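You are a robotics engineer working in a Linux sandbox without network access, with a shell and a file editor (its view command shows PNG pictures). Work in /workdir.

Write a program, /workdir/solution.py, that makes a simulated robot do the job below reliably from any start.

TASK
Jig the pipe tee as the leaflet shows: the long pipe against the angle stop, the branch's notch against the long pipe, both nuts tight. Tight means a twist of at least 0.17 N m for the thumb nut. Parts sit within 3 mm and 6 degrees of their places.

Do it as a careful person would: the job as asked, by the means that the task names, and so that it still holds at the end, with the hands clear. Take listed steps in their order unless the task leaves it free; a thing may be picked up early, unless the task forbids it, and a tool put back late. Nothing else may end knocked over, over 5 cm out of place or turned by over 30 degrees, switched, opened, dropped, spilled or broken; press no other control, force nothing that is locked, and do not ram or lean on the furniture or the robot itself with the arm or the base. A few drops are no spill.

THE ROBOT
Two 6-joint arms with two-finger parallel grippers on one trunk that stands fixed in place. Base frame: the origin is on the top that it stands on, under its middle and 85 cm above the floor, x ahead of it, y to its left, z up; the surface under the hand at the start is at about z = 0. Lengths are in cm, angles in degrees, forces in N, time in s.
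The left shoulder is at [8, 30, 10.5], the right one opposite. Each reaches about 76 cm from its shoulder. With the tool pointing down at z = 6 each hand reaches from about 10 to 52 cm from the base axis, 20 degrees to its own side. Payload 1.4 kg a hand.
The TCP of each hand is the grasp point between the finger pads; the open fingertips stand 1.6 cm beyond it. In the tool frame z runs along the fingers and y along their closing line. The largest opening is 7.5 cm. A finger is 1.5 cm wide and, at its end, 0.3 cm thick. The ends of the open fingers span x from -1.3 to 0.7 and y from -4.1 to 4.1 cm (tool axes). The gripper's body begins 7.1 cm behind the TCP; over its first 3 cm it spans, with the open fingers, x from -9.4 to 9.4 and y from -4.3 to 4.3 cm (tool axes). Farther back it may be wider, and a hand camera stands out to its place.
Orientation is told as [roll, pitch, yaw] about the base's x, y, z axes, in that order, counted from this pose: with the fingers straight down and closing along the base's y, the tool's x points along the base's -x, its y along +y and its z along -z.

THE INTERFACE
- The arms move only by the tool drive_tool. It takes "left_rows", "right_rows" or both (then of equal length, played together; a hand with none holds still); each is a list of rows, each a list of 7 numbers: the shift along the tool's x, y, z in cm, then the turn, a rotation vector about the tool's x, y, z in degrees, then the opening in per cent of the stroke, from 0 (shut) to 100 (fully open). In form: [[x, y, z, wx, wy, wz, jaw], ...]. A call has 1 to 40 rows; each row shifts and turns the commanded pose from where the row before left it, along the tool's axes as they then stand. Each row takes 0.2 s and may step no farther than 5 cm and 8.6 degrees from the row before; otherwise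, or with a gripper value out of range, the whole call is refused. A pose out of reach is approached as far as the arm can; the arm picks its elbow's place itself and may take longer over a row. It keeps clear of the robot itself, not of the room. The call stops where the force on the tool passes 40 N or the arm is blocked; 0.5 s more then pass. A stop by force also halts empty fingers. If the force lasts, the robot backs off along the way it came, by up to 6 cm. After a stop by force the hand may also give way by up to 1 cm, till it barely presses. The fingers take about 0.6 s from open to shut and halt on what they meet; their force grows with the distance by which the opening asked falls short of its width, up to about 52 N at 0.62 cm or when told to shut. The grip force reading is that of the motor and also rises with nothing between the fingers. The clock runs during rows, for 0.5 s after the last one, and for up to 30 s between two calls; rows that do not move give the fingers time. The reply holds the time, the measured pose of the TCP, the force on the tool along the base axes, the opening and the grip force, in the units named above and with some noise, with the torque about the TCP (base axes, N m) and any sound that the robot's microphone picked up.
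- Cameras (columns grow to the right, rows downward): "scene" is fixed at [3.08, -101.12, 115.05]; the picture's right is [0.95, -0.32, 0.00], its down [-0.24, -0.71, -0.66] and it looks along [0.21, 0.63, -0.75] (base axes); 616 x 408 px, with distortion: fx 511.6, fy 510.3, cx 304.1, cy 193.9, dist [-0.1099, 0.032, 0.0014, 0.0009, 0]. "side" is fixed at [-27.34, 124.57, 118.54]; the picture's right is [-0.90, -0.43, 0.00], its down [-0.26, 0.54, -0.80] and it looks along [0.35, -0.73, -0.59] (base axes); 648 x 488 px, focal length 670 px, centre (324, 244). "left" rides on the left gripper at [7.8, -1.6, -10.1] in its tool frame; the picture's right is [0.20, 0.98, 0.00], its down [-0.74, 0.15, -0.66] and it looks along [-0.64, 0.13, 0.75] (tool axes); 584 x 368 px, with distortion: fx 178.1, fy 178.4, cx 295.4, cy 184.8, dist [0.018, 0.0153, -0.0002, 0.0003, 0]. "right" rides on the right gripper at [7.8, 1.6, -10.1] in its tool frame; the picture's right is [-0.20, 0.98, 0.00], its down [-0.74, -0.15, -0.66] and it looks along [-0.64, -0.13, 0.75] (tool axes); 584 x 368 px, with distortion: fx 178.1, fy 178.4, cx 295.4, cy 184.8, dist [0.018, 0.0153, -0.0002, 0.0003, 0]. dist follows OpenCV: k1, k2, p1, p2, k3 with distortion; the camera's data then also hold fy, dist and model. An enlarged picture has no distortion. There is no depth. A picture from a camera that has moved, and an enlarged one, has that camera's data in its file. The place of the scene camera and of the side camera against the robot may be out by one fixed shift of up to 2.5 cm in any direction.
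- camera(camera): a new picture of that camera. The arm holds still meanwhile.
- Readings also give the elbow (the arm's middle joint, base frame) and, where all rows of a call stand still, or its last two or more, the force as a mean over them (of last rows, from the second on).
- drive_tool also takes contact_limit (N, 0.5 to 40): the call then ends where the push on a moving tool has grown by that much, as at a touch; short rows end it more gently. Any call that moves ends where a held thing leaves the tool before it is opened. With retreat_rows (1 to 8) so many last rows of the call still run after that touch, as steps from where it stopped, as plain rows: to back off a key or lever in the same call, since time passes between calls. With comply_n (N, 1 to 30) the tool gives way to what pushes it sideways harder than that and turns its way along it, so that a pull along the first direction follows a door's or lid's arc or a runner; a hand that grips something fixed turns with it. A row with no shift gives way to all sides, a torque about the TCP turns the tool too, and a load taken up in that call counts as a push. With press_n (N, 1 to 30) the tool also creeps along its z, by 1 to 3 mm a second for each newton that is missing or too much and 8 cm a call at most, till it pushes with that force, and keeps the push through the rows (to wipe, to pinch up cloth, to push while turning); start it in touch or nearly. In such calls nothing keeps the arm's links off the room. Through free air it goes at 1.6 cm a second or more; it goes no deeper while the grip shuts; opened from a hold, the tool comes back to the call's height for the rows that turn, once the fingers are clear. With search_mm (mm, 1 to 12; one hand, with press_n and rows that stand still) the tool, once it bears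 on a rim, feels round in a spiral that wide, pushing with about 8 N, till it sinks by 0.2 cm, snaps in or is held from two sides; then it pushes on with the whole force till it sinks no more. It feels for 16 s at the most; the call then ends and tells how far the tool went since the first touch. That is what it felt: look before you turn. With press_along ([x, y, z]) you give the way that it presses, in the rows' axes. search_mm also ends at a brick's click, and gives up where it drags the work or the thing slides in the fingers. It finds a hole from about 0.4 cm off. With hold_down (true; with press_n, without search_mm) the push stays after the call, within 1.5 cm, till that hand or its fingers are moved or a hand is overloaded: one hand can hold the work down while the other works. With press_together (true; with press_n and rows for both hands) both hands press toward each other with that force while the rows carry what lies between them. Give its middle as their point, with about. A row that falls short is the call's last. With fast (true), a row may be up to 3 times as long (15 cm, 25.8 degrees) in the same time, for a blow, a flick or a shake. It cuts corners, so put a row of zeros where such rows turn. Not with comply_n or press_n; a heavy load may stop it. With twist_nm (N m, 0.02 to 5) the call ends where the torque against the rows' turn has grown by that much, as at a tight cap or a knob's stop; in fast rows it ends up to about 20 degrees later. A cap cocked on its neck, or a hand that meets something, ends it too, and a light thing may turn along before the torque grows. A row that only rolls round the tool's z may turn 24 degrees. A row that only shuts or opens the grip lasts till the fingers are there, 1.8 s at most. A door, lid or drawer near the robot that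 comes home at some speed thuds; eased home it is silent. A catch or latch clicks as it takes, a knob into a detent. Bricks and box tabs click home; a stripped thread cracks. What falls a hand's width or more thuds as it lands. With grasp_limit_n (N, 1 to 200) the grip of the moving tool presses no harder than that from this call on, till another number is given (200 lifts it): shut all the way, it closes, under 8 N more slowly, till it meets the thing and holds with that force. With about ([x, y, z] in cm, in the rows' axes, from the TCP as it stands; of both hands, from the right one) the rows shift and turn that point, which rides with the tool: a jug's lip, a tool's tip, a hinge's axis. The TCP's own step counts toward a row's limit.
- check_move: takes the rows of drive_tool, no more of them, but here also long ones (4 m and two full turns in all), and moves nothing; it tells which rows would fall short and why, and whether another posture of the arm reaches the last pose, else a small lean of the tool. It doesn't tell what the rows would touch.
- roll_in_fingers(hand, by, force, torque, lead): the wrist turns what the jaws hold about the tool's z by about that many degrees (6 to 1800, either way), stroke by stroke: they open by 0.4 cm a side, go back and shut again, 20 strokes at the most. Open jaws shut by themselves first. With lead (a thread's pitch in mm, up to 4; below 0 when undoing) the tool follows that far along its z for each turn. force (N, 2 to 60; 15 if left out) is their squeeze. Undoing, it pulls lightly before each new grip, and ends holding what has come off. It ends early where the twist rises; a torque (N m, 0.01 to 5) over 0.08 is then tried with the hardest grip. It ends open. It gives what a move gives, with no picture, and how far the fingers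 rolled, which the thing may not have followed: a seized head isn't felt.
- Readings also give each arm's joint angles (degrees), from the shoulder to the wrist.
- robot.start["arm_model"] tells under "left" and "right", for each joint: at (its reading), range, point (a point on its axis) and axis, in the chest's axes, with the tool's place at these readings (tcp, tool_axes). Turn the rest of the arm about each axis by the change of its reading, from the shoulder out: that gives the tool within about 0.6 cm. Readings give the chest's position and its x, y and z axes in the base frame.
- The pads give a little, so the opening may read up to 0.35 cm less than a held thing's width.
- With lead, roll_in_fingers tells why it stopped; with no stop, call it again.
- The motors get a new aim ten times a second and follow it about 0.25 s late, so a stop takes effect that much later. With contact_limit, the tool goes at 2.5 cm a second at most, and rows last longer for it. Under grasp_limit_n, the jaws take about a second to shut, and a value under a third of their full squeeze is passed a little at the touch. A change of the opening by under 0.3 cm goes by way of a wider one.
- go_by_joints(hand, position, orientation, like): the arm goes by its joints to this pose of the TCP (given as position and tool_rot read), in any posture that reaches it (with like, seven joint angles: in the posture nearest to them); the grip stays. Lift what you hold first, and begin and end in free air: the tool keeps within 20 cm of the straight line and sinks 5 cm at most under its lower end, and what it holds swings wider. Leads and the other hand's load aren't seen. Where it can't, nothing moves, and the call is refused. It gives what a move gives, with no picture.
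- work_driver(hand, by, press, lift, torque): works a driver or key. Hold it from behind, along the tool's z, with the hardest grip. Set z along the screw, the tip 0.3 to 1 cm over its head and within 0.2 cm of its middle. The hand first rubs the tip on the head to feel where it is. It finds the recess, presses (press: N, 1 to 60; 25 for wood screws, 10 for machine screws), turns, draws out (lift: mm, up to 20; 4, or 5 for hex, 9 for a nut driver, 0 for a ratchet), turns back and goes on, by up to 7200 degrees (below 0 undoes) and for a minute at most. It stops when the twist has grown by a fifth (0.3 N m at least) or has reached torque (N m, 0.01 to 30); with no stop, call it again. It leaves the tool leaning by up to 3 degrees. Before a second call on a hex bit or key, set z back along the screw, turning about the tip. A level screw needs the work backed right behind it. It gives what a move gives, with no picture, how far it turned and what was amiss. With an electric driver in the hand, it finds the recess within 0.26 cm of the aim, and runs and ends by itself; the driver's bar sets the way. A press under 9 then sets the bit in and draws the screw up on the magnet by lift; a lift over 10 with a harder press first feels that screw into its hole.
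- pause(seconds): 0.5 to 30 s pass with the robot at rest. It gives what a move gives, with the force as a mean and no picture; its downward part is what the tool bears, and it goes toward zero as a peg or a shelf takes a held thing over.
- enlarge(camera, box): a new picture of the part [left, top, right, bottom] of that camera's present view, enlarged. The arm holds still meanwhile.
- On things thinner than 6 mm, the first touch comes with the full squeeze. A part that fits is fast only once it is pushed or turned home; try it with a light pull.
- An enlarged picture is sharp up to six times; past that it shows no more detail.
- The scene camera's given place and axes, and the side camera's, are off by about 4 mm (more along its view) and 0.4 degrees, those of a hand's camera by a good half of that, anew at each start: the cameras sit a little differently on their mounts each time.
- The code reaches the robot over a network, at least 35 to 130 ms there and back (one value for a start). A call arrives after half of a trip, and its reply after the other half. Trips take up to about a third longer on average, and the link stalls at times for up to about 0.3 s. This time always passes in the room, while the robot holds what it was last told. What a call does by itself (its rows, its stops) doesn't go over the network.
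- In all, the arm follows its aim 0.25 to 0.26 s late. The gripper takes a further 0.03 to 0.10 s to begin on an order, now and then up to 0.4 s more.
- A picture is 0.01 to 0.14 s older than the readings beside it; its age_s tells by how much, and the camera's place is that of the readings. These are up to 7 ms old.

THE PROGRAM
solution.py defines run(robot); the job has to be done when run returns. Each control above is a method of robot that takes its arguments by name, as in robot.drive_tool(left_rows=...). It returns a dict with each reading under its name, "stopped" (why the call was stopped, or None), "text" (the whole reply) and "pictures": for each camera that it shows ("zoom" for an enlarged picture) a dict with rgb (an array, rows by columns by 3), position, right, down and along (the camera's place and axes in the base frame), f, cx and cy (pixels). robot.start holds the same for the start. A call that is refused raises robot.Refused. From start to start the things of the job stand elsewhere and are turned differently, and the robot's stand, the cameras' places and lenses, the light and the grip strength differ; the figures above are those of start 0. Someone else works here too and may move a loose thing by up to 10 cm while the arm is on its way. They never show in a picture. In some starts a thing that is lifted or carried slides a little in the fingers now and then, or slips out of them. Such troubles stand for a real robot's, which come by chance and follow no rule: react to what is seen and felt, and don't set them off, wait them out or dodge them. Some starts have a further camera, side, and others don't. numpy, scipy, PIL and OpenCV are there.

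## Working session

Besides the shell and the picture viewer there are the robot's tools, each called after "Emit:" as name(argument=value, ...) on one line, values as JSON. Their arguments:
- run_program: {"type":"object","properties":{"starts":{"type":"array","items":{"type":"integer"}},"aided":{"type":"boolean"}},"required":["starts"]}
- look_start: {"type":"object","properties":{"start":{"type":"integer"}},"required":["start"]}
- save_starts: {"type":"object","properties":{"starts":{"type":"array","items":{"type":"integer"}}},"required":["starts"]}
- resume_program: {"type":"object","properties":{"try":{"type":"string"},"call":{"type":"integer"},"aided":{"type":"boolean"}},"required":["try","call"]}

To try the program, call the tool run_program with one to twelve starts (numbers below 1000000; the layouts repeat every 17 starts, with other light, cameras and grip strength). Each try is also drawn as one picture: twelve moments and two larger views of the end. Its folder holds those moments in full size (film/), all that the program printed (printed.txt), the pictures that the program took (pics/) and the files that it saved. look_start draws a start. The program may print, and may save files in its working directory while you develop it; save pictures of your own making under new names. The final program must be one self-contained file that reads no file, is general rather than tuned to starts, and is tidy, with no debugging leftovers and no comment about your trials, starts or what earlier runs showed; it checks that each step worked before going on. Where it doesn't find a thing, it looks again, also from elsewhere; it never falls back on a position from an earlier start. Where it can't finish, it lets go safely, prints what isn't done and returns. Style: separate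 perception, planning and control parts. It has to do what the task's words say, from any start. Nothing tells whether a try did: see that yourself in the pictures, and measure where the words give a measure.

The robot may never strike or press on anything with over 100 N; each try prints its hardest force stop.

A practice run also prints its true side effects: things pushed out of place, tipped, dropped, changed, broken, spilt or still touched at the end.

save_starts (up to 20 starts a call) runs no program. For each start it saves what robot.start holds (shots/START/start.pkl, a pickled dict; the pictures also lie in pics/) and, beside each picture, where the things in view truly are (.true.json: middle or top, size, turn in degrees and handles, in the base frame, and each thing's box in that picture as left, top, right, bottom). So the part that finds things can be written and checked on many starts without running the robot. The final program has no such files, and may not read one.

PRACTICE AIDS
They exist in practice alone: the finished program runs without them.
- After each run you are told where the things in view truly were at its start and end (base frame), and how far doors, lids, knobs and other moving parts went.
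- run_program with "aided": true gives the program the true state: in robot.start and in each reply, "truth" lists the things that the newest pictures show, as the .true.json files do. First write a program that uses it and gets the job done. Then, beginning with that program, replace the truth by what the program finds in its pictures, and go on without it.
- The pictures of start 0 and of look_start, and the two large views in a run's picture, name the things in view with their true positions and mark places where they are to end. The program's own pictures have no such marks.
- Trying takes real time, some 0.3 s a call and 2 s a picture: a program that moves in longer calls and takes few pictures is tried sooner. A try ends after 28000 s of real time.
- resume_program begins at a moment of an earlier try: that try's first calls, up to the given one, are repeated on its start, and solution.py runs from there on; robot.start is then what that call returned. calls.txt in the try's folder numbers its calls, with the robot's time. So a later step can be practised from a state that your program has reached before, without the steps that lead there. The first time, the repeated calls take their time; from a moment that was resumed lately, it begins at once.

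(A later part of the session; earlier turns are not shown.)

```bash
cd /workdir; for s in 72 75; do echo == $s; awk '/step setting the long pipe/{f=1} f' runs/029_start$s/log.txt | grep -v -E 'plate (left|right)|alight|STATE' | cut -c1-200 | grep -v -E 'held|hover|feel|loose' ; done
```

```text
== 72
[249 412s 676r] step setting the long pipe
[256 432s 692r] study long pipe sup 0.69 n 331 [ 33.28 -36.42   3.39] axis [-1.    0.02 -0.  ] x [-0. -0.  1.] [0.69 0.47]
        err [-0.03  0.08  0.09] true [ -0.8 -29.3   0.3] yaw -93.0 tilt 90
[256 432s 692r] route long pipe 0.2 [('r', 0.0, 0), ('r', 0.2, 0)]
[259 435s 696r] 0.64 long pipe sup 0.64 n 144 [ 33.28 -36.36   3.31] d [ 0.    0.06 -0.08] [0.   0.09 0.47]
        err [-0.03  0.15  0.01] true [ -0.8 -29.3   0.3] yaw -93.0 tilt 90
[262 439s 699r] 0.59 long pipe sup 0.59 n 100 [ 33.28 -36.34   3.28] d [ 0.    0.02 -0.03] [0.   0.08 0.02]
        err [-0.03  0.17 -0.02] true [ -0.8 -29.3   0.3] yaw -93.0 tilt 90
[263 442s 701r] at grasp [ 0.1   0.08  0.09  0.07 -0.09 -0.09]
[265 444s 704r] width 3.36 3.37
[267 446s 708r] 0.71 long pipe sup 0.72 n 51 [ 33.65 -36.37   5.9 ] d [ 0. -0. -0.] [ 0.   -0.01 -0.08]
        err [-0.16  0.23  0.  ] true [ -0.3 -29.4   2.9] yaw -93.0 tilt 89
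[269 450s 714r] 0.69 long pipe sup 0.69 n 51 [ 37.44 -10.5   14.01] d [-0. -0.  0.] [ 0.01  0.   -0.05]
        err [-0.04 -0.06  0.01] true [ 4.3 -3.4 11. ] yaw -1.0 tilt 90
[274 457s 722r] 0.68 long pipe sup 0.69 n 51 [ 38.24 -10.67  12.42] d [-0. -0.  0.] [ 0.    0.   -0.01]
        err [-0.04  0.04  0.02] true [ 5.1 -3.7  9.4] yaw 0.0 tilt 90
[276 459s 726r] 0.68 long pipe sup 0.69 n 51 [ 38.18 -10.56  12.52] d [-0.01 -0.   -0.  ] [ 0.    0.   -0.01]
        err [-0.11  0.06  0.02] true [ 5.1 -3.6  9.5] yaw 0.0 tilt 90
[278 465s 737r] lowered -0.06522892278486037
[280 468s 746r] slide 1.39 -0.11 [ 0.4 -3.  -4.1] 0.028620091105810985
[281 469s 748r] slide -0.11 -0.19 [ 0.2 -4.4 -5.3] 0.060145558687471734
[291 486s 770r] study long pipe sup 0.73 n 237 [38.1  -9.2   6.58] axis [ 0.03 -1.   -0.  ] x [ 0.25  0.01 -0.97] [0.73 0.22]
        err [-0.04  0.02 -0.02] true [ 5.  -2.2  3.6] yaw 0.0 tilt 90
[291 486s 770r] put [ 0.04 -0.07 -0.   -0.01 -0.34  0.09]
[291 486s 770r] step setting the branch
[295 495s 783r] study branch pipe sup 0.73 n 308 [ 39.17 -46.05   3.39] axis [ 1.   -0.02 -0.  ] x [-0.   -0.04 -1.  ] [0.73 0.73 0.73 0.6  0.5  0.48]
        err [0.1  0.05 0.09] true [  4.6 -39.1   0.3] yaw -93.0 tilt 90
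[295 495s 784r] route branch pipe 1.1 [('r', 0.0, 0), ('r', 0.0, 0)]
[298 507s 792r] 0.69 branch pipe sup 0.70 n 216 [ 39.16 -46.16   3.15] d [-0.01 -0.11 -0.24] [-0.   -0.09 -0.19]
        err [ 0.09 -0.06 -0.15] true [  4.6 -39.1   0.3] yaw -93.0 tilt 90
[301 510s 796r] 0.69 branch pipe sup 0.70 n 213 [ 39.16 -46.16   3.2 ] d [-0.   -0.    0.05] [-0.   -0.04  0.02]
        err [ 0.09 -0.06 -0.1 ] true [  4.6 -39.1   0.3] yaw -93.0 tilt 90
[302 513s 798r] at grasp [-0.06  0.02 -0.    0.04 -0.09 -0.03]
[303 515s 800r] width 3.33 3.37
[305 516s 804r] 0.62 branch pipe sup 0.66 n 161 [ 39.14 -46.06   6.07] d [0.01 0.01 0.14] [ 0.01  0.33 -0.16]
        err [0.08 0.04 0.07] true [  4.6 -39.1   3. ] yaw -93.0 tilt 90
[307 522s 811r] 0.62 branch pipe sup 0.66 n 161 [29.59 -7.36  9.47] d [-0.   -0.    0.01] [-0.01  0.13 -0.08]
        err [ 0.03 -0.04 -0.03] true [-3.5  0.   6.5] yaw -90.0 tilt 90
[312 528s 820r] 0.64 branch pipe sup 0.68 n 161 [29.68 -7.19  7.73] d [-0.   -0.   -0.01] [-0.    0.09 -0.  ]
        err [ 0.02  0.03 -0.07] true [-3.4  0.1  4.8] yaw -90.0 tilt 90
[316 534s 827r] 0.65 branch pipe sup 0.68 n 161 [29.68 -7.33  7.86] d [-0.   -0.   -0.01] [-0.    0.06 -0.01]
        err [ 0.02 -0.01 -0.04] true [-3.4  0.   4.9] yaw -90.0 tilt 90
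[318 537s 831r] lowered -0.22213306401507182
[320 540s 840r] slide 1.54 -0.20 [-3.1 -0.5 -2.5] -0.12476321858923267
[321 541s 845r] slide -0.20 -0.24 [-3.9  0.   0.5] -0.042132672726150844
[331 553s 877r] study branch pipe sup 0.68 n 225 [31.22 -7.25  6.65] axis [ 1.    0.04 -0.  ] x [-0.    0.03  1.  ] [0.68 0.66 0.65 0.65 0.65 0.64]
        err [-0.04  0.01  0.05] true [-1.8  0.   3.6] yaw -90.0 tilt 90
[331 553s 877r] put [ 0.   -0.01 -0.06  1.91  0.01 -0.33]
[331 553s 877r] step checking the branch
[337 568s 901r] study branch pipe sup 0.68 n 237 [31.2  -7.26  6.65] axis [ 1.    0.04 -0.  ] x [-0.    0.03  1.  ] [0.68 0.68 0.66 0.65 0.64 0.59]
        err [-0.06  0.    0.05] true [-1.8  0.   3.6] yaw -90.0 tilt 90
[337 568s 901r] roll -1.956862451355089
[337 568s 901r] stopped Stop()
[337 568s 901r] TRUE [([30.7, -9.0, 6.6], [4.8, 8.3], -90.0)]
[343 583s 924r] study branch pipe sup 0.68 n 226 [31.21 -7.26  6.64] axis [ 1.    0.04 -0.  ] x [0.   0.04 1.  ] [0.68 0.68 0.66 0.65 0.64 0.59]
        err [-0.05  0.01  0.04] true [-1.8  0.   3.6] yaw -90.0 tilt 90
[343 583s 924r] route branch pipe 1.1 [('r', 0.0, 0), ('r', 0.0, 0)]
[343 583s 924r] PERTURB 5 right [ 0.8  0.  -3.8]
[346 594s 934r] 0.52 branch pipe sup 0.52 n 225 [31.22 -7.37  6.61] d [ 0.01 -0.11 -0.03] [-0.02  0.48 -0.32]
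        err [-0.05 -0.11  0.01] true [-1.8  0.   3.6] yaw -90.0 tilt 90
[349 598s 937r] 0.56 branch pipe sup 0.57 n 210 [31.22 -7.34  6.56] d [ 0.    0.03 -0.05] [-0.02  0.42  0.03]
        err [-0.05 -0.08 -0.04] true [-1.8  0.   3.6] yaw -90.0 tilt 90
[350 600s 939r] at grasp [-0.1  -0.06  0.04  0.03  0.04  0.32]
[352 604s 944r] width 3.36 3.37
[353 605s 948r] rolled [-0.07  0.05  0.02  0.5   0.    0.28] [0.5 1.7 2.4]
[354 606s 950r] rolled [ 0.05  0.    0.02  0.11  0.09 -0.11] [1.7 0.3 2.1]
[355 608s 954r] pushed [-0.12  0.07 -0.01  0.22 -0.41 -0.01] [-3.2 -0.4 -0.3]
[364 619s 972r] study branch pipe sup 0.67 n 226 [31.21 -7.23  6.58] axis [ 1.    0.03 -0.  ] x [ 0.01 -0.05  1.  ] [0.67 0.66 0.66 0.65 0.65 0.62]
        err [ 0.05  0.03 -0.02] true [-1.9  0.   3.6] yaw -90.0 tilt 90
[364 619s 972r] TRUE [([30.6, -9.0, 6.6], [4.8, 8.3], -90.0)]
[370 633s 994r] study branch pipe sup 0.67 n 225 [31.19 -7.24  6.64] axis [ 1.    0.03 -0.  ] x [ 0.   -0.03  1.  ] [0.67 0.66 0.65 0.64 0.64 0.6 ]
        err [0.03 0.03 0.04] true [-1.9  0.   3.6] yaw -90.0 tilt 90
[370 633s 994r] roll 2.006297908261388
[370 633s 994r] STRAIGHT True
[370 633s 994r] TRUE [([30.6, -9.0, 6.6], [4.8, 8.3], -90.0)]
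[376 648s 1013r] study branch pipe sup 0.68 n 225 [31.2  -7.24  6.62] axis [ 1.    0.03 -0.  ] x [ 0.   -0.04  1.  ] [0.68 0.67 0.66 0.65 0.65 0.6 ]
        err [0.04 0.03 0.02] true [-1.9  0.   3.6] yaw -90.0 tilt 90
[376 648s 1014r] route branch pipe 1.1 [('r', 0.0, 0), ('r', 0.0, 0)]
[376 648s 1014r] PERTURB -5 right [ 0.8  0.  -3.8]
[379 660s 1026r] 0.52 branch pipe sup 0.52 n 224 [31.21 -7.31  6.61] d [ 0.01 -0.07 -0.01] [-0.02  0.56 -0.39]
        err [ 0.04 -0.05  0.01] true [-1.9  0.   3.6] yaw -90.0 tilt 90
[381 662s 1030r] 0.53 branch pipe sup 0.54 n 214 [31.2  -7.22  6.48] d [-0.    0.09 -0.13] [-0.01  0.36  0.22]
        err [ 0.04  0.04 -0.12] true [-1.9  0.   3.6] yaw -90.0 tilt 90
[384 667s 1035r] at grasp [ 0.04 -0.05 -0.05 -0.25  0.18 -0.14]
[386 671s 1043r] width 3.36 3.37
[387 672s 1047r] rolled [-0.    0.06 -0.02 -0.31 -0.16 -0.27] [-0.6 -1.3 -0.5]
[388 673s 1050r] rolled [ 0.02 -0.01 -0.01  0.38  0.47  0.01] [-0.4 -1.5  0.1]
[389 675s 1055r] pushed [-0.18  0.05 -0.16  0.47 -0.14  0.51] [-1.6 -2.2 -0.1]
[398 686s 1076r] study branch pipe sup 0.68 n 229 [31.17 -7.24  6.63] axis [ 1.    0.03 -0.  ] x [0.   0.03 1.  ] [0.68 0.67 0.66 0.65 0.65 0.58]
        err [0.01 0.02 0.03] true [-1.9  0.   3.6] yaw -90.0 tilt 90
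[398 686s 1076r] TRUE [([30.6, -9.0, 6.6], [4.9, 8.3], -90.0)]
[404 700s 1100r] study branch pipe sup 0.68 n 227 [31.17 -7.25  6.64] axis [ 1.    0.03 -0.  ] x [0.   0.03 1.  ] [0.68 0.67 0.67 0.65 0.65 0.58]
        err [0.01 0.02 0.04] true [-1.9  0.   3.6] yaw -90.0 tilt 90
[404 700s 1100r] roll -1.6026520384964302
[404 700s 1100r] STRAIGHT True
[404 700s 1100r] TRUE [([30.6, -9.0, 6.6], [4.9, 8.3], -90.0)]
== 75
[247 396s 645r] step setting the long pipe
[254 414s 663r] study long pipe sup 0.67 n 252 [ 30.87 -15.6    3.19] axis [-1.    0.01  0.01] x [ 0.01 -0.    1.  ] [0.67 0.22]
        err [ 0.02  0.08 -0.11] true [  0.3 -26.    0.3] yaw -89.0 tilt 90
[254 414s 664r] route long pipe 2.2 [('r', 0.0, 0), ('r', 2.2, 0)]
[257 419s 669r] 0.62 long pipe sup 0.62 n 142 [ 30.87 -15.73   3.22] d [-0.   -0.13  0.03] [-0.   -0.46 -0.08]
        err [ 0.03 -0.05 -0.08] true [  0.3 -26.    0.3] yaw -89.0 tilt 90
[262 426s 676r] 0.58 long pipe sup 0.58 n 135 [ 30.87 -15.58   3.16] d [ 0.    0.15 -0.06] [-0.   -0.31  0.23]
        err [ 0.02  0.1  -0.14] true [  0.3 -26.    0.3] yaw -89.0 tilt 90
[264 430s 679r] at grasp [-0.03 -0.    0.01  0.01  0.07  0.02]
[265 432s 680r] width 3.34 3.37
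[267 433s 683r] 0.71 long pipe sup 0.71 n 62 [ 30.85 -15.69   5.82] d [ 0.    0.01 -0.  ] [-0.   -0.01 -0.01]
        err [ 0.    0.09 -0.08] true [  0.3 -26.1   2.9] yaw -89.0 tilt 90
[269 437s 689r] 0.68 long pipe sup 0.68 n 56 [35.38  6.63 13.24] d [0.   0.   0.01] [ 0.01 -0.   -0.02]
        err [ 0.06  0.03 -0.06] true [ 4.1 -3.6 10.3] yaw 0.0 tilt 91
[273 442s 696r] 0.61 long pipe sup 0.61 n 61 [36.2   6.56 12.57] d [-0. -0.  0.] [-0.03  0.    0.01]
        err [-0.02 -0.   -0.03] true [ 5.  -3.6  9.6] yaw 0.0 tilt 91
[276 448s 704r] lowered -0.2146530674123781
[278 451s 711r] slide 1.33 0.68 [0.5 3.3 2.8] -0.1576973131286179
[279 452s 713r] slide 0.68 0.63 [1.6 1.9 1.3] -0.14995103263840104
[280 453s 717r] slide 0.63 0.08 [-0.7 -4.5 -2.1] -0.14787142124041974
[290 468s 732r] study long pipe sup 0.66 n 267 [36.31  7.77  6.49] axis [-0.03 -1.   -0.  ] x [-0.49  0.02  0.87] [0.66 0.26]
        err [ 0.05  0.11 -0.11] true [ 5.  -2.5  3.6] yaw 0.0 tilt 90
[290 468s 732r] put [-0.05  0.14  0.1  -0.07 -0.42  0.13]
[290 468s 732r] step setting the branch
[294 477s 745r] study branch pipe sup 0.64 n 246 [ 36.69 -25.06   3.21] axis [ 1.    0.   -0.01] x [0.01 0.07 1.  ] [0.64 0.64 0.64 0.55 0.51 0.48]
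        err [-0.08  0.1  -0.09] true [  6.5 -35.3   0.3] yaw -89.0 tilt 90
[294 477s 746r] route branch pipe 3.4 [('r', 0.8, 0), ('r', 1.6, 0)]
[297 487s 755r] 0.70 branch pipe sup 0.72 n 232 [ 36.69 -25.15   3.27] d [ 0.   -0.08  0.05] [-0.    0.11 -0.6 ]
        err [-0.07  0.01 -0.03] true [  6.5 -35.3   0.3] yaw -89.0 tilt 90
[299 489s 758r] 0.71 branch pipe sup 0.74 n 231 [ 36.69 -25.13   3.24] d [ 0.    0.02 -0.02] [0.   0.27 0.02]
        err [-0.07  0.03 -0.06] true [  6.5 -35.3   0.3] yaw -89.0 tilt 90
[300 492s 760r] at grasp [ 0.06 -0.07  0.05 -0.15  0.2   0.28]
[301 493s 762r] width 3.31 3.37
[303 495s 767r] 0.69 branch pipe sup 0.75 n 203 [ 36.35 -24.91   5.69] d [-0.    0.04  0.  ] [0.01 0.89 0.07]
        err [-0.12  0.24 -0.01] true [  6.2 -35.3   2.7] yaw -89.0 tilt 88
[305 500s 773r] 0.65 branch pipe sup 0.66 n 203 [28.18  9.98  9.76] d [ 0.   -0.01  0.  ] [0.   0.13 0.01]
        err [-0.04  0.06  0.06] true [-3.1 -0.5  6.7] yaw -90.0 tilt 90
[309 505s 780r] 0.58 branch pipe sup 0.61 n 203 [28.1  10.4   7.82] d [ 0.    0.01 -0.02] [0.   0.08 0.13]
        err [-0.04 -0.02  0.02] true [-3.2  0.   4.8] yaw -90.0 tilt 90
[311 508s 785r] lowered -0.004914596755352996
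[313 511s 792r] slide 1.48 0.04 [0.6 1.3 1.7] 0.029689358436574054
[314 513s 796r] slide 0.04 0.09 [ 0.3 -2.  -1.1] 0.010490165452955225
[324 524s 820r] study branch pipe sup 0.70 n 222 [29.47 10.38  6.61] axis [ 1.   -0.03 -0.  ] x [-0.   -0.01 -1.  ] [0.7  0.7  0.7  0.69 0.68 0.62]
        err [0.03 0.01 0.01] true [-1.9  0.   3.6] yaw -90.0 tilt 90
[324 524s 820r] put [ 0.03 -0.01 -0.03  0.44 -0.21  0.08]
[324 524s 820r] step checking the branch
[333 549s 851r] study branch pipe sup 0.64 n 264 [29.43 10.39  6.65] axis [ 1.   -0.03 -0.  ] x [-0. -0. -1.] [0.64 0.64 0.63 0.63 0.62 0.62]
        err [-0.01  0.01  0.05] true [-1.9  0.   3.6] yaw -90.0 tilt 90
[333 549s 851r] roll -0.029079174402277228
[333 549s 851r] stopped Stop()
[333 549s 851r] TRUE [([30.6, 11.0, 6.6], [4.9, 8.3], -90.0)]
[339 565s 877r] study branch pipe sup 0.64 n 259 [29.45 10.4   6.67] axis [ 1.   -0.03 -0.  ] x [0. 0. 1.] [0.64 0.63 0.63 0.62 0.61 0.56]
        err [0.01 0.03 0.07] true [-1.9  0.   3.6] yaw -90.0 tilt 90
[339 565s 877r] route branch pipe 1.1 [('l', 0.0, 0), ('l', 0.0, 0)]
[339 565s 877r] PERTURB 5 left [ 0.8  0.  -3.8]
[342 576s 889r] 0.43 branch pipe sup 0.43 n 231 [29.45 10.44  6.65] d [ 0.01  0.04 -0.02] [0.02 0.45 0.02]
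        err [0.01 0.07 0.05] true [-1.9  0.   3.6] yaw -90.0 tilt 90
[345 580s 894r] 0.47 branch pipe sup 0.47 n 209 [29.46 10.43  6.73] d [ 0.   -0.01  0.09] [0.   0.13 0.12]
        err [0.01 0.05 0.13] true [-1.9  0.   3.6] yaw -90.0 tilt 90
[346 582s 896r] at grasp [-0.1   0.17  0.14  0.2  -0.32 -0.12]
[348 585s 902r] width 3.36 3.37
[349 587s 906r] rolled [ 0.12  0.07 -0.11  0.09 -0.18  0.12] [-2.   0.9 -0.5]
[350 587s 909r] rolled [ 0.06  0.   -0.1   0.09 -0.18 -0.08] [-1.   1.  -0.9]
[351 589s 916r] pushed [-0.14 -0.04 -0.13 -0.23 -0.57 -0.17] [-1.9  0.4  0.4]
[360 600s 937r] study branch pipe sup 0.63 n 266 [29.45 10.39  6.66] axis [ 1.   -0.03  0.  ] x [ 0.   -0.02 -1.  ] [0.63 0.63 0.62 0.61 0.54 0.4 ]
        err [0.01 0.01 0.06] true [-1.9  0.   3.6] yaw -90.0 tilt 90
[360 600s 937r] TRUE [([30.6, 11.0, 6.6], [4.8, 8.4], -90.0)]
[366 616s 956r] study branch pipe sup 0.64 n 241 [29.46 10.37  6.66] axis [ 1.   -0.03 -0.  ] x [-0.   -0.08  1.  ] [0.64 0.63 0.63 0.61 0.6  0.57]
        err [ 0.02 -0.01  0.06] true [-1.9  0.   3.6] yaw -90.0 tilt 90
[366 616s 956r] roll 4.54557518717116
[366 616s 957r] route branch pipe 1.1 [('l', 0.0, 0), ('l', 0.1, 0)]
[369 626s 965r] 0.52 branch pipe sup 0.52 n 225 [29.46 10.3   6.57] d [-0.   -0.07 -0.09] [ 0.01  0.21 -0.04]
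        err [ 0.02 -0.07 -0.03] true [-1.9  0.   3.6] yaw -90.0 tilt 90
[373 631s 971r] 0.57 branch pipe sup 0.58 n 230 [29.46 10.36  6.69] d [0.01 0.06 0.12] [0.01 0.2  0.17]
        err [ 0.02 -0.01  0.09] true [-1.9  0.   3.6] yaw -90.0 tilt 90
[374 634s 973r] at grasp [-0.01  0.09 -0.11  0.02  0.01 -0.3 ]
[375 636s 977r] width 3.34 3.37
[376 638s 982r] rolled [-0.01 -0.02 -0.03 -0.32  0.07 -0.24] [ 1.7 -1.3  1.9]
[377 638s 985r] rolled [ 0.01 -0.04  0.    0.35  0.03 -0.07] [ 0.9 -1.2  3.8]
[378 640s 991r] pushed [-0.06 -0.05  0.01  0.32 -0.47 -0.07] [-1.8  1.   1.2]
[387 651s 1012r] study branch pipe sup 0.64 n 262 [29.46 10.38  6.7 ] axis [ 1.   -0.03  0.  ] x [-0.    0.01  1.  ] [0.64 0.63 0.62 0.62 0.62 0.56]
        err [0.02 0.01 0.1 ] true [-1.9  0.   3.6] yaw -90.0 tilt 90
[387 651s 1012r] roll -0.6182382805402366
[387 651s 1012r] STRAIGHT True
[387 651s 1012r] TRUE [([30.6, 11.0, 6.6], [4.9, 8.3], -90.0)]
[393 667s 1039r] study branch pipe sup 0.64 n 262 [29.45 10.36  6.68] axis [ 1.   -0.03 -0.  ] x [-0.   -0.01 -1.  ] [0.64 0.64 0.64 0.62 0.62 0.56]
        err [ 0.02 -0.01  0.08] true [-1.9  0.   3.6] yaw -90.0 tilt 90
[393 667s 1039r] route branch pipe 1.1 [('l', 0.0, 0), ('l', 0.0, 0)]
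[393 667s 1039r] PERTURB -5 left [ 0.8  0.  -3.8]
[396 678s 1050r] 0.42 branch pipe sup 0.42 n 230 [29.46 10.41  6.68] d [ 0.01  0.04 -0.  ] [0.02 0.59 0.21]
        err [0.02 0.03 0.08] true [-1.9  0.   3.6] yaw -90.0 tilt 90
[400 684s 1055r] 0.48 branch pipe sup 0.48 n 207 [29.46 10.37  6.77] d [ 0.   -0.04  0.09] [ 0.    0.16 -0.  ]
        err [ 0.03 -0.01  0.17] true [-1.9  0.   3.6] yaw -90.0 tilt 90
[401 686s 1057r] at grasp [ 0.06 -0.1  -0.07 -0.03 -0.22 -0.26]
[403 690s 1063r] width 3.36 3.37
[404 691s 1068r] rolled [-0.03 -0.06  0.03 -0.78 -0.01 -0.1 ] [ 2.1 -0.1  3.5]
[405 692s 1071r] rolled [ 0.   -0.04  0.02 -0.09  0.06 -0.21] [1.1 0.1 1.6]
[406 693s 1077r] pushed [-0.14 -0.05  0.02  0.16 -0.66 -0.22] [-1.7  1.4  0.1]
[415 704s 1100r] study branch pipe sup 0.64 n 241 [29.46 10.37  6.66] axis [ 1.   -0.03  0.  ] x [0.   0.08 1.  ] [0.64 0.63 0.63 0.62 0.61 0.57]
        err [ 0.02 -0.01  0.06] true [-1.9  0.   3.6] yaw -90.0 tilt 90
[415 704s 1100r] TRUE [([30.6, 11.0, 6.6], [4.8, 8.4], -90.0)]
[421 721s 1127r] study branch pipe sup 0.63 n 248 [29.46 10.37  6.65] axis [ 1.   -0.03 -0.  ] x [0.   0.07 1.  ] [0.63 0.62 0.62 0.62 0.6  0.55]
        err [ 0.02 -0.01  0.05] true [-1.9  0.   3.6] yaw -90.0 tilt 90
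[421 721s 1127r] roll -3.960615080388675
[421 721s 1128r] route branch pipe 1.1 [('l', 0.0, 0), ('l', 0.1, 0)]
[424 732s 1141r] 0.51 branch pipe sup 0.51 n 230 [29.47 10.38  6.71] d [0.01 0.02 0.06] [0.01 0.47 0.2 ]
        err [0.03 0.01 0.11] true [-1.9  0.   3.6] yaw -90.0 tilt 90
[428 737s 1148r] 0.53 branch pipe sup 0.53 n 229 [29.47 10.33  6.66] d [ 0.   -0.06 -0.04] [ 0.01  0.23 -0.08]
        err [ 0.03 -0.05  0.06] true [-1.9  0.   3.6] yaw -90.0 tilt 90
[431 743s 1153r] at grasp [ 0.03  0.07  0.08 -0.2  -0.11  0.48]
[433 746s 1160r] width 3.36 3.37
[434 747s 1164r] rolled [-0.01  0.01 -0.01  0.32 -0.2   0.21] [-1.8  1.2 -0.2]
[435 748s 1167r] rolled [ 0.    0.03  0.03 -0.04  0.13 -0.13] [-0.6  0.7  0.6]
[436 750s 1173r] pushed [-0.15 -0.06  0.02 -0.35 -0.15 -0.36] [-1.3  1.7 -0.2]
[445 761s 1196r] study branch pipe sup 0.64 n 241 [29.49 10.36  6.66] axis [ 1.   -0.03 -0.  ] x [0.   0.01 1.  ] [0.64 0.64 0.64 0.61 0.61 0.56]
        err [-0.04 -0.01  0.06] true [-1.8  0.   3.6] yaw -90.0 tilt 90
[445 761s 1196r] roll -0.5681339925864138
[445 761s 1196r] STRAIGHT True
[445 761s 1196r] TRUE [([30.7, 11.0, 6.6], [4.9, 8.3], -90.0)]
```

```bash
cd /workdir; for d in runs/02[5-8]_*; do echo == $d; grep -E ' slide | put ' -A0 $d/log.txt | grep -A1 slide | grep -v '^--' | cut -c1-90 | sed -e 's/^\[[^]]*\]//' | tr '\n' '|' | sed -e 's/ -\?0\.[0-9]\{6,\}//g' | cut -c1-600; echo; grep -A1 'study long pipe' $d/log.txt | grep err | tail -1; done 2>/dev/null | head -120
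```

```text
== runs/025_start16

== runs/026_start65
 slide 1.19 -0.43 [-1.3 -3.7 -6.3]| slide -0.43 -0.47 [-0.8 -4.3 -5. ]| slide 1.38 -0.17 [-0.3 -0.3 -3. ]| slide -0.17 -0.24 [-3.6 -2.8 -1.8]|

        err [-0.03  0.04 -0.02] true [ 5.  -2.2  3.6] yaw 0.0 tilt 90
== runs/026_start67
 slide 1.37 -0.23 [-0.5 -2.3 -2.3]| slide -0.23 -0.43 [ 0.2 -4.6 -4. ]| slide -0.43 -0.52 [ 0.4 -5.9 -4.1]| slide 1.45 0.21 [-1.8  0.8 -3. ]| slide 0.21 -0.19 [-4.7 -0.1 -2.2]| slide -0.19 -0.24 [-6.6  0.4 -1.2]|

        err [ 0.    0.07 -0.18] true [ 5.  -2.2  3.6] yaw 0.0 tilt 90
== runs/026_start68

== runs/026_start69
 slide 1.35 -0.33 [-0.6 -3.3 -5.2]| slide -0.33 -0.40 [-0.1 -4.9 -5.1]| slide 1.58 -0.19 [-3.1 -2.1 -1.9]| slide -0.19 -0.27 [-5.1 -1.5 -1.2]|

        err [-0.01  0.03 -0.05] true [ 5.  -2.2  3.6] yaw 0.0 tilt 90
== runs/026_start73
 slide 1.31 0.01 [ 0.6 -3.5 -2.7]| slide 0.01 -0.06 [ 2.6 -4.9 -2.8]| slide 1.66 0.25 [ 1.4 -0.1 -1.5]| slide 0.25 0.02 [-3.2 -0.5 -2.3]| slide 0.02 0.08 [ 2.1 -0.6 -0.5]|

        err [-0.06  0.   -0.04] true [ 5.  -2.2  3.6] yaw 0.0 tilt 90
== runs/026_start74
 slide 1.39 0.61 [0.7 1.1 0.8]| slide 0.61 -0.10 [-1.5 -2.2 -3.8]| slide -0.10 -0.30 [-0.6 -3.6 -3.3]| slide -0.30 -0.37 [-0.5 -5.5 -2.7]| slide 1.46 -0.10 [-3.3 -1.5 -1.7]| slide -0.10 -0.16 [-4.4 -0.6 -1.4]|

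        err [-0.02  0.   -0.02] true [ 5.  -2.2  3.6] yaw 0.0 tilt 90
== runs/026_start76
 slide 1.33 -0.19 [-1.8 -3.2 -3.7]| slide -0.19 -0.37 [-0.6 -4.8 -4. ]| slide -0.37 -0.43 [-1.4 -6.1 -3.9]| slide 1.53 -0.11 [-1.6  0.3 -2.9]| slide -0.11 -0.22 [-4.8 -0.2 -2.5]| slide -0.22 -0.29 [-5.6 -0.4 -2.5]|

        err [ 0.01  0.1  -0.16] true [ 5.  -2.2  3.6] yaw 0.0 tilt 90
== runs/026_start80
 slide 1.66 1.29 [-0.6 -0.2 -5.4]| slide 1.29 1.11 [ 2.3  0.2 -3.3]| slide 1.11 1.04 [ 1.   1.  -4.1]| slide 1.04 0.76 [ 0.2 -6.6 -4.6]| slide 0.76 0.53 [ 0.2 -9.6 -3.4]| slide 0.53 0.33 [  1.4 -11.7  -4.5]|

        err [ 0.51  2.14 -0.17] true [ 4.5 -4.2  3.6] yaw -3.0 tilt 90
== runs/027_start70
 slide 1.29 -0.38 [-2.  -2.5 -5.4]| slide -0.38 -0.44 [-2.4 -3.8 -3.9]| slide 1.22 -0.09 [-2.1 -1.3  1. ]| slide -0.09 -0.10 [0.5 0.5 1.3]|

        err [-0.03 -0.   -0.01] true [ 5.  -2.2  3.6] yaw 0.0 tilt 90
== runs/027_start72
 slide 1.48 -0.24 [ 0.  -3.5 -4.6]| slide -0.24 -0.33 [-0.7 -5.1 -5.6]| slide 1.43 -0.21 [-2.3 -1.2 -2.4]| slide -0.21 -0.29 [-4.3 -0.7 -0.3]|

        err [-0.02  0.02  0.01] true [ 5.  -2.2  3.6] yaw 0.0 tilt 90
== runs/027_start75
 slide 1.31 1.05 [ 0.6 -1.9 -1.5]| slide 1.05 1.07 [ 0.1 -1.4 -1. ]| slide 1.07 -0.07 [-0.5 -3.5 -3. ]| slide 1.41 -0.12 [-2.2 -2.3 -5. ]| slide -0.12 -0.17 [-5.4 -2.6  0.1]|

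        err [ 0.07  0.16 -0.16] true [ 5.  -2.5  3.6] yaw 0.0 tilt 90
== runs/027_start77
 slide 1.38 -0.21 [-1.2 -3.5 -3.7]| slide -0.21 -0.28 [-1.  -4.2 -4. ]| slide 1.47 -0.06 [-2.3 -1.2 -3.4]| slide -0.06 -0.14 [-6.3 -0.6 -1.6]|

        err [-0.02  0.03 -0.03] true [ 5.  -2.2  3.6] yaw 0.0 tilt 90
== runs/027_start79
 slide 1.32 -0.14 [-1.2 -2.5 -4.4]| slide -0.14 -0.21 [-0.9 -4.1 -5.8]| slide 1.48 -0.12 [ 0.5  0.2 -1.5]| slide -0.12 0.08 [ 1.1  1.2 -0.5]|

        err [0.   0.01 0.01] true [ 5.  -2.2  3.6] yaw 0.0 tilt 90
== runs/027_start81

== runs/027_start82
 slide 1.26 -0.05 [-1.4 -2.6 -3.9]| slide -0.05 -0.27 [-1.6 -5.  -2. ]| slide -0.27 -0.38 [ 0.  -5.9 -1.4]| slide -0.38 -0.44 [-1.4 -6.5 -1.5]| slide 1.56 0.36 [1.4 1.4 2.3]| slide 0.36 -0.00 [0.9 1.6 1.8]| slide -0.00 -0.00 [0.9 2.2 0.6]|

        err [ 0.    0.06 -0.05] true [ 5.  -2.2  3.6] yaw 0.0 tilt 90
== runs/027_start83
 slide 1.33 -0.17 [ 1.8 -2.2 -3.3]| slide -0.17 -0.25 [-0.7 -5.1 -3.2]| slide 1.54 0.21 [-3.1 -0.2 -2.4]| slide 0.21 -0.20 [-4.9  0.2 -0.7]| slide -0.20 -0.24 [-6.2  1.3 -0.9]|

        err [-0.01 -0.    0.  ] true [ 5.  -2.2  3.6] yaw 0.0 tilt 90
== runs/027_start85
 slide 1.24 -0.20 [-0.1 -3.6 -4.4]| slide -0.20 -0.28 [-0.5 -5.2 -3.9]| slide 1.51 -0.15 [-2.6 -0.4 -3.5]| slide -0.15 -0.22 [-4.  -0.4 -2.1]|

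        err [-0.01 -0.02  0.01] true [ 5.  -2.2  3.6] yaw 0.0 tilt 90
== runs/028_start84
 slide 1.23 -0.24 [-0.8 -2.2 -3.6]| slide -0.24 -0.38 [-0.5 -5.5 -3.9]| slide -0.38 -0.49 [-0.3 -5.8 -3.6]| slide -0.49 -0.56 [ 0.  -7.9 -2.8]|

        err [-0.02  0.   -0.02] true [ 5.  -2.4  3.6] yaw 0.0 tilt 90
== runs/028_start86
 slide 1.40 -0.24 [-1.6 -4.6 -4.7]| slide -0.24 -0.29 [-0.3 -4.9 -3.9]|

        err [ 0.03  0.23 -0.06] true [ 5.  -2.2  3.6] yaw 0.0 tilt 90
== runs/028_start87
 slide 1.32 -0.39 [-0.8 -1.2 -4.7]| slide -0.39 -0.45 [-1.3 -3.7 -4.2]| slide 1.41 0.02 [-2.7 -2.7 -2.5]| slide 0.02 -0.10 [-4.4 -1.3 -0.9]| slide -0.10 -0.15 [-7.1 -2.2 -0.1]|

        err [-0.    0.03 -0.01] true [ 5.  -2.2  3.6] yaw 0.0 tilt 90
== runs/028_start88

== runs/028_start89
 slide 1.46 -0.46 [-2.  -0.1 -3.3]| slide 1.61 -0.42 [-1.1 -1.  -2.5]| slide -0.42 -0.91 [-0.9 -0.8 -2.2]|

== runs/028_start90
 slide 1.36 0.47 [-0.3  0.7 -4.1]| slide 0.47 0.29 [ 0.4  0.  -4. ]| slide 0.29 0.07 [ 2.6 -5.  -3.1]| slide 0.07 -0.04 [ 1.4 -6.4 -5.2]| slide -0.04 -0.09 [ 2.9 -7.5 -2.7]| slide 1.47 0.51 [ 0.5 -0.9 -2.7]| slide 0.51 0.58 [ 2.  -0.6 -0.7]| slide 0.58 0.23 [-5.2 -1.  -0.7]|

        err [-0.04  0.03 -0.03] true [ 5.  -2.2  3.6] yaw 0.0 tilt 90
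== runs/028_start91
 slide 1.39 -0.05 [-2.1 -2.1 -2.4]| slide -0.05 -0.21 [ 0.2 -5.4 -3.2]| slide -0.21 -0.30 [ 0.5 -7.1 -3.7]| slide 1.34 -0.05 [-2.  -0.5 -4.1]| slide -0.05 -0.15 [-4.2 -0.4 -2.8]|

        err [-0.02 -0.   -0.02] true [ 5.  -2.2  3.6] yaw 0.0 tilt 90
== runs/028_start93
 slide 1.30 -0.18 [-0.8 -3.6 -3.5]| slide -0.18 -0.24 [ 0.  -4.6 -4.3]| slide 1.59 1.12 [ 0.7 -0.5  2.9]| slide 1.12 0.95 [1.  0.2 2.8]| slide 0.95 -0.13 [-2.  -0.7 -1.3]| slide -0.13 -0.22 [-5.  -0.4  0.5]|

        err [ 0.02  0.08 -0.2 ] true [ 5.  -2.2  3.6] yaw 0.0 tilt 90
== runs/028_start95
 slide 1.28 0.69 [-1.   0.  -0.6]| slide 0.69 -0.30 [ 0.5 -2.7 -3.6]| slide -0.30 -0.41 [-0.8 -4.8 -2.6]| slide -0.41 -0.48 [-0.2 -6.7 -3.4]| slide 1.54 0.09 [ 0.6 -0.6  0.7]| slide 0.09 -0.04 [-2.2  0.9 -3.1]| slide -0.04 -0.07 [-5.  -0.6 -0.6]|

        err [-0.04  0.01 -0.06] true [ 5.  -2.2  3.6] yaw -180.0 tilt 90
== runs/028_start97

        err [14.56  1.64 -5.23] true [ 4.9 -9.9  3.4] yaw 6.0 tilt 98
== runs/028_start98
 slide 1.24 -0.10 [-1.1 -2.4 -3.2]| slide -0.10 -0.32 [-1.2 -4.2 -2.7]| slide -0.32 -0.42 [-0.7 -5.5 -3. ]| slide 1.47 0.00 [-4.3 -0.7 -2.8]| slide 0.00 -0.07 [-5.3  0.1 -0.7]|

        err [-0.02  0.01 -0.02] true [ 5.  -2.2  3.6] yaw 0.0 tilt 90
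```

```bash
cd /workdir; cat src/a_geometry.py src/b_shapes.py | head -400
```

```text
"""Jig a pipe tee on a fixture plate with two arms.

The parts of this file: geometry, models, perception, planning, control, and the job itself.
Lengths are in cm and angles in radians unless a name or comment says degrees. A pose is a 4 x 4 matrix.
The world frame is the base frame, shifted so that the fixture plate stands where it was first seen.
"""
import collections
import copy
import functools
import itertools

import cv2
import numpy as np
from scipy import linalg, ndimage
from scipy.spatial import ConvexHull
from scipy.spatial.transform import Rotation

HANDS = ("left", "right")
X, Y, Z = np.eye(3)
DEG = np.pi / 180
TOOL_DOWN = np.diag([-1.0, 1.0, -1.0])


class Trouble(Exception):
    """Something did not go as planned; the step is to be tried afresh."""


class Lost(Trouble):
    """Parts are not, or may not be, where they were believed to be."""

    def __init__(self, *parts, how="is not where it was"):
        super().__init__(f"the {parts[0].kind.name} {how}")
        self.parts = parts


class Dropped(Lost):
    def __init__(self, part):
        super().__init__(part, how="has slipped out of the fingers")


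class Bumped(Trouble):
    def __init__(self, hand, point):
        super().__init__(f"the {hand} hand has met something")
        self.point = point


# ============================================================================
# Geometry
# ============================================================================

def norm(vectors):
    return np.linalg.norm(vectors, axis=-1)


def unit(vectors):
    return np.asarray(vectors, float) / np.maximum(norm(vectors), 1e-12)[..., None]


def ramp(values, low, high):
    return np.clip((values - low) / (high - low), 0, 1)


def rot(vector):
    """Rotation matrix of a rotation vector."""
    return cv2.Rodrigues(np.asarray(vector, float).reshape(3))[0]


def rotations(axis, angles):
    """Rotation matrices about one axis for an array of angles."""
    k = np.cross(np.eye(3), axis)
    angles = np.asarray(angles, float)[..., None, None]
    return np.eye(3) + np.sin(angles) * k + (1 - np.cos(angles)) * (k @ k)


def frame(rotation=np.eye(3), position=np.zeros(3)):
    pose = np.zeros(np.broadcast_shapes(np.shape(rotation)[:-2], np.shape(position)[:-1]) + (4, 4))
    pose[..., :3, :3], pose[..., :3, 3], pose[..., 3, 3] = rotation, position, 1
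    return pose


def shift(x=0.0, y=0.0, z=0.0):
    return frame(position=(x, y, z))


def spin(axis, degrees):
    return frame(rotations(axis, np.asarray(degrees) * DEG))


def inverse(pose):
    back = np.swapaxes(pose[..., :3, :3], -1, -2)
    return frame(back, -(back @ pose[..., :3, 3:])[..., 0])


def apply(pose, points):
    """Points (or one point) in the parent frame of a pose (or of each pose of an array)."""
    origin = pose[..., :3, 3] if np.ndim(points) == 1 else pose[..., None, :3, 3]
    return np.asarray(points, float) @ np.swapaxes(pose[..., :3, :3], -1, -2) + origin


def moved(pose, offset):
    """The pose, shifted along the axes of its parent frame."""
    return frame(pose[..., :3, :3], pose[..., :3, 3] + offset)


def levelled(pose, height):
    """The upright pose at a height with the same place and heading."""
    return moved(spin(Z, np.arctan2(pose[1, 0], pose[0, 0]) / DEG), np.r_[pose[:2, 3], height])


def squared(pose):
    """The pose without the rounding errors that long chains of products would let grow."""
    return frame(Rotation.from_matrix(pose[:3, :3]).as_matrix(), pose[:3, 3])


def nudge(pose, twist):
    """The pose, shifted by twist[:3] and turned about its own origin by twist[3:] (parent axes)."""
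    return frame(rot(twist[3:]) @ pose[:3, :3], pose[:3, 3] + twist[:3])


def swung(pose, centre, turn):
    """The pose, turned by a rotation matrix (or by each of an array) about a point."""
    return frame(turn, centre - turn @ centre) @ pose


def difference(goal, pose):
    """The twist that nudges pose onto goal."""
    turn = goal[..., :3, :3] @ np.swapaxes(pose[..., :3, :3], -1, -2)
    vector = Rotation.from_matrix(turn.reshape(-1, 3, 3)).as_rotvec().reshape(turn.shape[:-1])
    return np.concatenate([goal[..., :3, 3] - pose[..., :3, 3], vector], -1)


def gap(a, b):
    """Distance (cm) and angle (degrees) between two poses."""
    twist = difference(a, b)
    return norm(twist[..., :3]), norm(twist[..., 3:]) / DEG


def turn_between(a, b):
    """The smallest rotation that takes direction a to direction b."""
    a, b = unit(a), unit(b)
    axis = np.cross(a, b)
    if norm(axis) < 1e-9:
        axis = np.cross(a, X if abs(a[0]) < 0.9 else Y)
    return rot(unit(axis) * np.arccos(np.clip(a @ b, -1, 1)))


def angle_about(axis, a, b):
    """The turn about axis that takes a towards b."""
    return np.arctan2(np.cross(a, b) @ axis, np.sum(a * b, -1) - (a @ axis) * (b @ axis))


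def reading_pose(reply, hand):
    turn = Rotation.from_euler("xyz", reply[hand + "_tool_rot"], degrees=True).as_matrix()
    return frame(turn @ TOOL_DOWN, reply[hand + "_position"])


class Kinematics:
    """One arm: a yaw joint, three parallel pitch joints and a two-joint wrist."""

    def __init__(self, model, chest):
        used = [i for i, (low, high) in enumerate(model["range"]) if high > low]
        self.zero = np.radians(model["at"])[used]
        self.limits = np.radians(model["range"])[used]
        self.limits[0, 1] = 88 * DEG  # turned farther inward, it would meet the robot's own body
        self.points = np.array(model["point"], float)[used] + chest
        self.axes = unit(np.array(model["axis"], float)[used])
        turn = Rotation.from_matrix(np.array(model["tool_axes"], float).T).as_matrix()
        self.tool = frame(turn, np.array(model["tcp"]) + chest)
        along = np.linalg.lstsq(np.c_[self.axes[4], -self.axes[5]], self.points[5] - self.points[4], rcond=None)[0]
        self.wrist = self.points[4] + along[0] * self.axes[4]
        self.base = self.points[0] * [1, 1, 0]

    def links(self, joints):
        """The displacement of each link from the model's reference posture."""
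        pose, out = np.eye(4), []
        for point, axis, angle in zip(self.points, self.axes, np.moveaxis(joints - self.zero, -1, 0)):
            pose = pose @ swung(np.eye(4), point, rotations(axis, angle))
            out.append(pose)
        return out

    def forward(self, joints):
        return self.links(joints)[-1] @ self.tool

    def margin(self, joints):
        """Degrees left to the nearest joint limit."""
        return np.minimum(joints - self.limits[:, 0], self.limits[:, 1] - joints).min(-1) / DEG

    def eased(self, joints, margin):
        """The joint angles, kept so many degrees from their limits."""
        return np.clip(joints, self.limits[:, 0] + margin * DEG, self.limits[:, 1] - margin * DEG)

    def solve(self, poses):
        """Joint angles for poses, regardless of the joints' limits, and whether the arm is long enough."""
        p, a = self.points, self.axes
        move = poses @ inverse(self.tool)
        wrist = apply(move, self.wrist)
        yaw = angle_about(a[0], self.wrist - p[0], wrist - p[0])
        back = rotations(a[0], -yaw)
        wrist = np.einsum("...ij,...j->...i", back, wrist - p[0]) + p[0]
        turn = back @ move[..., :3, :3]
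        roll_axis = turn @ a[5]
        sine, cosine = a[1] @ np.cross(a[4], a[5]), a[1] @ a[5]
        side = np.sign(sine) * (np.arcsin(np.clip(roll_axis @ a[1], -1, 1)) - np.arctan2(cosine, abs(sine)))
        side_turn = rotations(a[4], side)
        pitch = angle_about(a[1], side_turn @ a[5], roll_axis)
        pitch_turn = rotations(a[1], pitch)
        rest = np.swapaxes(pitch_turn @ side_turn, -1, -2) @ turn
        roll = angle_about(a[5], a[4], rest @ a[4])
        reach = wrist - pitch_turn @ (self.wrist - p[3]) - p[1]
        upper, fore = p[2] - p[1], p[3] - p[2]
        bend_cosine = (norm(reach) ** 2 - upper @ upper - fore @ fore) / (2 * norm(upper) * norm(fore))
        bend = angle_about(a[1], upper, fore)
        elbow = np.sign(bend) * np.arccos(np.clip(bend_cosine, -1, 1)) - bend
        shoulder = angle_about(a[1], upper + rotations(a[1], elbow) @ fore, reach)
        change = np.stack([yaw, shoulder, elbow, pitch - shoulder - elbow, side, roll], -1)
        middle = self.limits.mean(1)
        return (self.zero + change - middle + np.pi) % (2 * np.pi) - np.pi + middle, np.abs(bend_cosine) < 0.95

    def torques(self, joints, load):
        """Roughly the torque (N m) that the arm's own weight and a load (kg) put on each joint."""
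        links, p = self.links(joints), self.points
        hand = links[5] @ self.tool
        masses = ((1, 1.2, apply(links[1], (p[1] + p[2]) / 2)), (2, 1.0, apply(links[2], (p[2] + p[3]) / 2)),
                  (3, 0.5, apply(links[3], self.wrist)), (5, 0.9, apply(hand, np.array([-3.5, 0, -9]))),
                  (5, load, hand[..., :3, 3]))
        out = []
        for i, link in enumerate(links):
            lever = sum(np.asarray(mass)[..., None] * (at - apply(link, p[i])) for k, mass, at in masses if k >= i)
            out.append(0.0981 * np.sum(np.cross(lever, -Z) * (link[..., :3, :3] @ self.axes[i]), -1))
        return np.stack(out, -1)


# ============================================================================
# Models of the parts and of the gripper
# ============================================================================

class Solid:
    """A convex body, kept as its corners and its face planes."""

    def __init__(self, corners, planes=None):
        self.corners = np.asarray(corners, float)
        if planes is None:
            planes = np.unique(ConvexHull(self.corners).equations.round(5), axis=0)
        self.planes = planes
        self.low, self.high = self.corners.min(0), self.corners.max(0)

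    def at(self, pose):
        normals = self.planes[:, :3] @ pose[:3, :3].T
        return Solid(apply(pose, self.corners), np.c_[normals, self.planes[:, 3] - normals @ pose[:3, 3]])

    def distance(self, points):
        """A lower bound on each point's distance; negative inside."""
        return (points @ self.planes[:, :3].T + self.planes[:, 3]).max(-1)

    def blocks(self, eye, points, margin=-0.03):
        """Whether the body, grown by margin, cuts the line from the eye to each point."""
        start = self.planes[:, :3] @ eye + self.planes[:, 3] - margin
        slope = (points - eye) @ self.planes[:, :3].T
        crossing = -start / np.where(np.abs(slope) < 1e-9, 1e-9, slope)
        enter = np.where(slope <= -1e-9, crossing, 0).max(1)
        leave = np.where(slope > -1e-9, crossing, 1).min(1)
        return np.maximum(enter, 0) < np.minimum(leave, 1)


def box(xs, ys, zs):
    return Solid(lattice(xs, ys, zs))


def ring(radius, z, x=0.0, y=0.0, count=20):
    angles = (np.arange(count) + 0.5) * 2 * np.pi / count
    return np.c_[x + radius * np.cos(angles), y + radius * np.sin(angles), np.full(count, float(z))]


def drum(radius, z0, z1, x=0.0, y=0.0):
    return Solid(np.r_[ring(radius, z0, x, y), ring(radius, z1, x, y)])


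def lattice(xs, ys, zs):
    return np.array(list(itertools.product(xs, ys, zs)), float)


def nearby(solids, point, reach):
    return [solid for solid in solids if solid.distance(point) < reach]


def overlap(points, solids, margin):
    """For each row of points, whether a good share of them lies in the solids grown by a margin."""
    inside = np.zeros(points.shape[:-1], bool)
    for solid in solids:
        near = np.all((points > solid.low - abs(margin)) & (points < solid.high + abs(margin)), -1)
        inside[near] |= solid.distance(points[near]) < margin
    return inside.mean(-1) > 0.15


class Shape:
    """What a thing looks like: convex solids, sharp edges, and round rods whose outline depends on the view."""

    def __init__(self, spacing=0.2):
        self.spacing = spacing
        self.chamfer = 0.0
        self.solids, self.painted, self.rods = [], [], []
        self.screens = self.solids  # what hides its own edges
        self.points, self.tangents, self.outward = np.zeros((3, 0, 3))

    def add_solid(self, solid, painted=True):
        self.solids.append(solid)
        if painted:
            self.painted.append(solid)

    def add_samples(self, points, tangents, outward=0.0):
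        self.points = np.r_[self.points, points]
        self.tangents = np.r_[self.tangents, unit(np.broadcast_to(tangents, points.shape))]
        self.outward = np.r_[self.outward, np.broadcast_to(outward, points.shape)]

    def add_edge(self, a, b, outward=0.0, spacing=None):
        a, b = np.array(a, float), np.array(b, float)
        count = max(1, round(norm(b - a) / (spacing or self.spacing)))
        self.add_samples(a + np.outer((np.arange(count) + 0.5) / count, b - a), b - a, outward)

    def add_circle(self, radius, z, x=0.0, y=0.0, dark_inside=False):
        points = ring(radius, z, x, y, max(16, round(2 * np.pi * radius / self.spacing)))
        radial = unit(points - [x, y, z])
        self.add_samples(points, np.cross(Z, radial), -radial if dark_inside else 0.0)

    def add_prism(self, outline, pieces, half, axis):
        """An outline of (u, z) corners, drawn out to both sides along axis; pieces lists its convex parts."""
        across = Y if axis[0] else X
        corners = np.array([u * across + z * Z for u, z in outline])
        for a, b in zip(corners, np.roll(corners, -1, 0)):
            self.add_edge(a - half * axis, a + half * axis)
            for side in (-half, half):
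                self.add_edge(a + side * axis, b + side * axis)
        for piece in pieces:
            ends = np.array([u * across + z * Z for u, z in piece])
            self.add_solid(Solid(np.r_[ends - half * axis, ends + half * axis]))

    def add_rod(self, radius, z0, z1, x=0.0, y=0.0, painted=True):
        self.add_solid(drum(radius, z0, z1, x, y), painted)
        self.rods.append((np.array([x, y, z0]), np.array([x, y, z1]), radius))

    def corners(self):
        return np.concatenate([solid.corners for solid in self.solids])

    def skin(self):
        """Points on the surface, for keeping the thing clear of others."""
        rings = [ring(radius, z, *a[:2], count=10) for a, b, radius in self.rods for z in np.arange(a[2], b[2], 0.7)]
        return np.concatenate([self.corners, self.points[::3], *rings])

    def core(self):
        """Points inside the painted solids."""
        points = np.random.default_rng(0).uniform(self.corners.min(0), self.corners.max(0), (1500, 3))
        return points[np.min([solid.distance(points) for solid in self.painted], 0) < -0.1][:150]

    def probes(self):
        """A point deep inside the paint, and points inside and just outside it with weights for and against."""
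        painted = np.concatenate([solid.corners for solid in self.painted])
        points = np.random.default_rng(0).uniform(painted.min(0) - 1.2, painted.max(0) + 1.2, (4000, 3))
        distance = np.min([solid.distance(points) for solid in self.painted], 0)
        inside, outside = points[distance < -0.1][:90], points[(distance > 0.5) & (distance < 1.2)][:90]
        anchor = points[np.argmin(distance + 0.1 * norm(points - inside.mean(0)))]
        return anchor, np.r_[inside, outside], np.r_[np.full(len(inside), 1 / len(inside)),
                                                     np.full(len(outside), -1 / len(outside))]

    def samples(self, eye):
        """Edge points, tangents and outward directions, with the rods' outlines as seen from the eye."""
        points, tangents = [self.points], [self.tangents]
        if self.chamfer:
            # Seen from low down, the near rim of a chamfered hole hides the chamfer's lower edge.
            sight = eye - self.points
            hidden = (self.points[:, 2] < 0) & (-np.sum(sight * self.outward, 1) > sight[:, 2])
            points = [self.points + hidden[:, None] * self.chamfer * (Z - self.outward)]
        for a, b, radius in self.rods:
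            axis = unit(b - a)
            toward = (eye - a) - ((eye - a) @ axis) * axis
            ratio = radius / max(norm(toward), 1e-6)
            count = max(1, round(norm(b - a) / self.spacing))
            line = a + np.outer((np.arange(count) + 0.5) / count, b - a)
            for side in (-1, 1) if ratio < 1 else ():
                offset = ratio * unit(toward) + side * np.sqrt(1 - ratio ** 2) * np.cross(axis, unit(toward))
                points.append(line + radius * offset)
                tangents.append(np.tile(axis, (count, 1)))
        points = np.concatenate(points)
        outward = np.zeros_like(points)
        outward[:len(self.outward)] = self.outward
        return points, np.concatenate(tangents), outward
```

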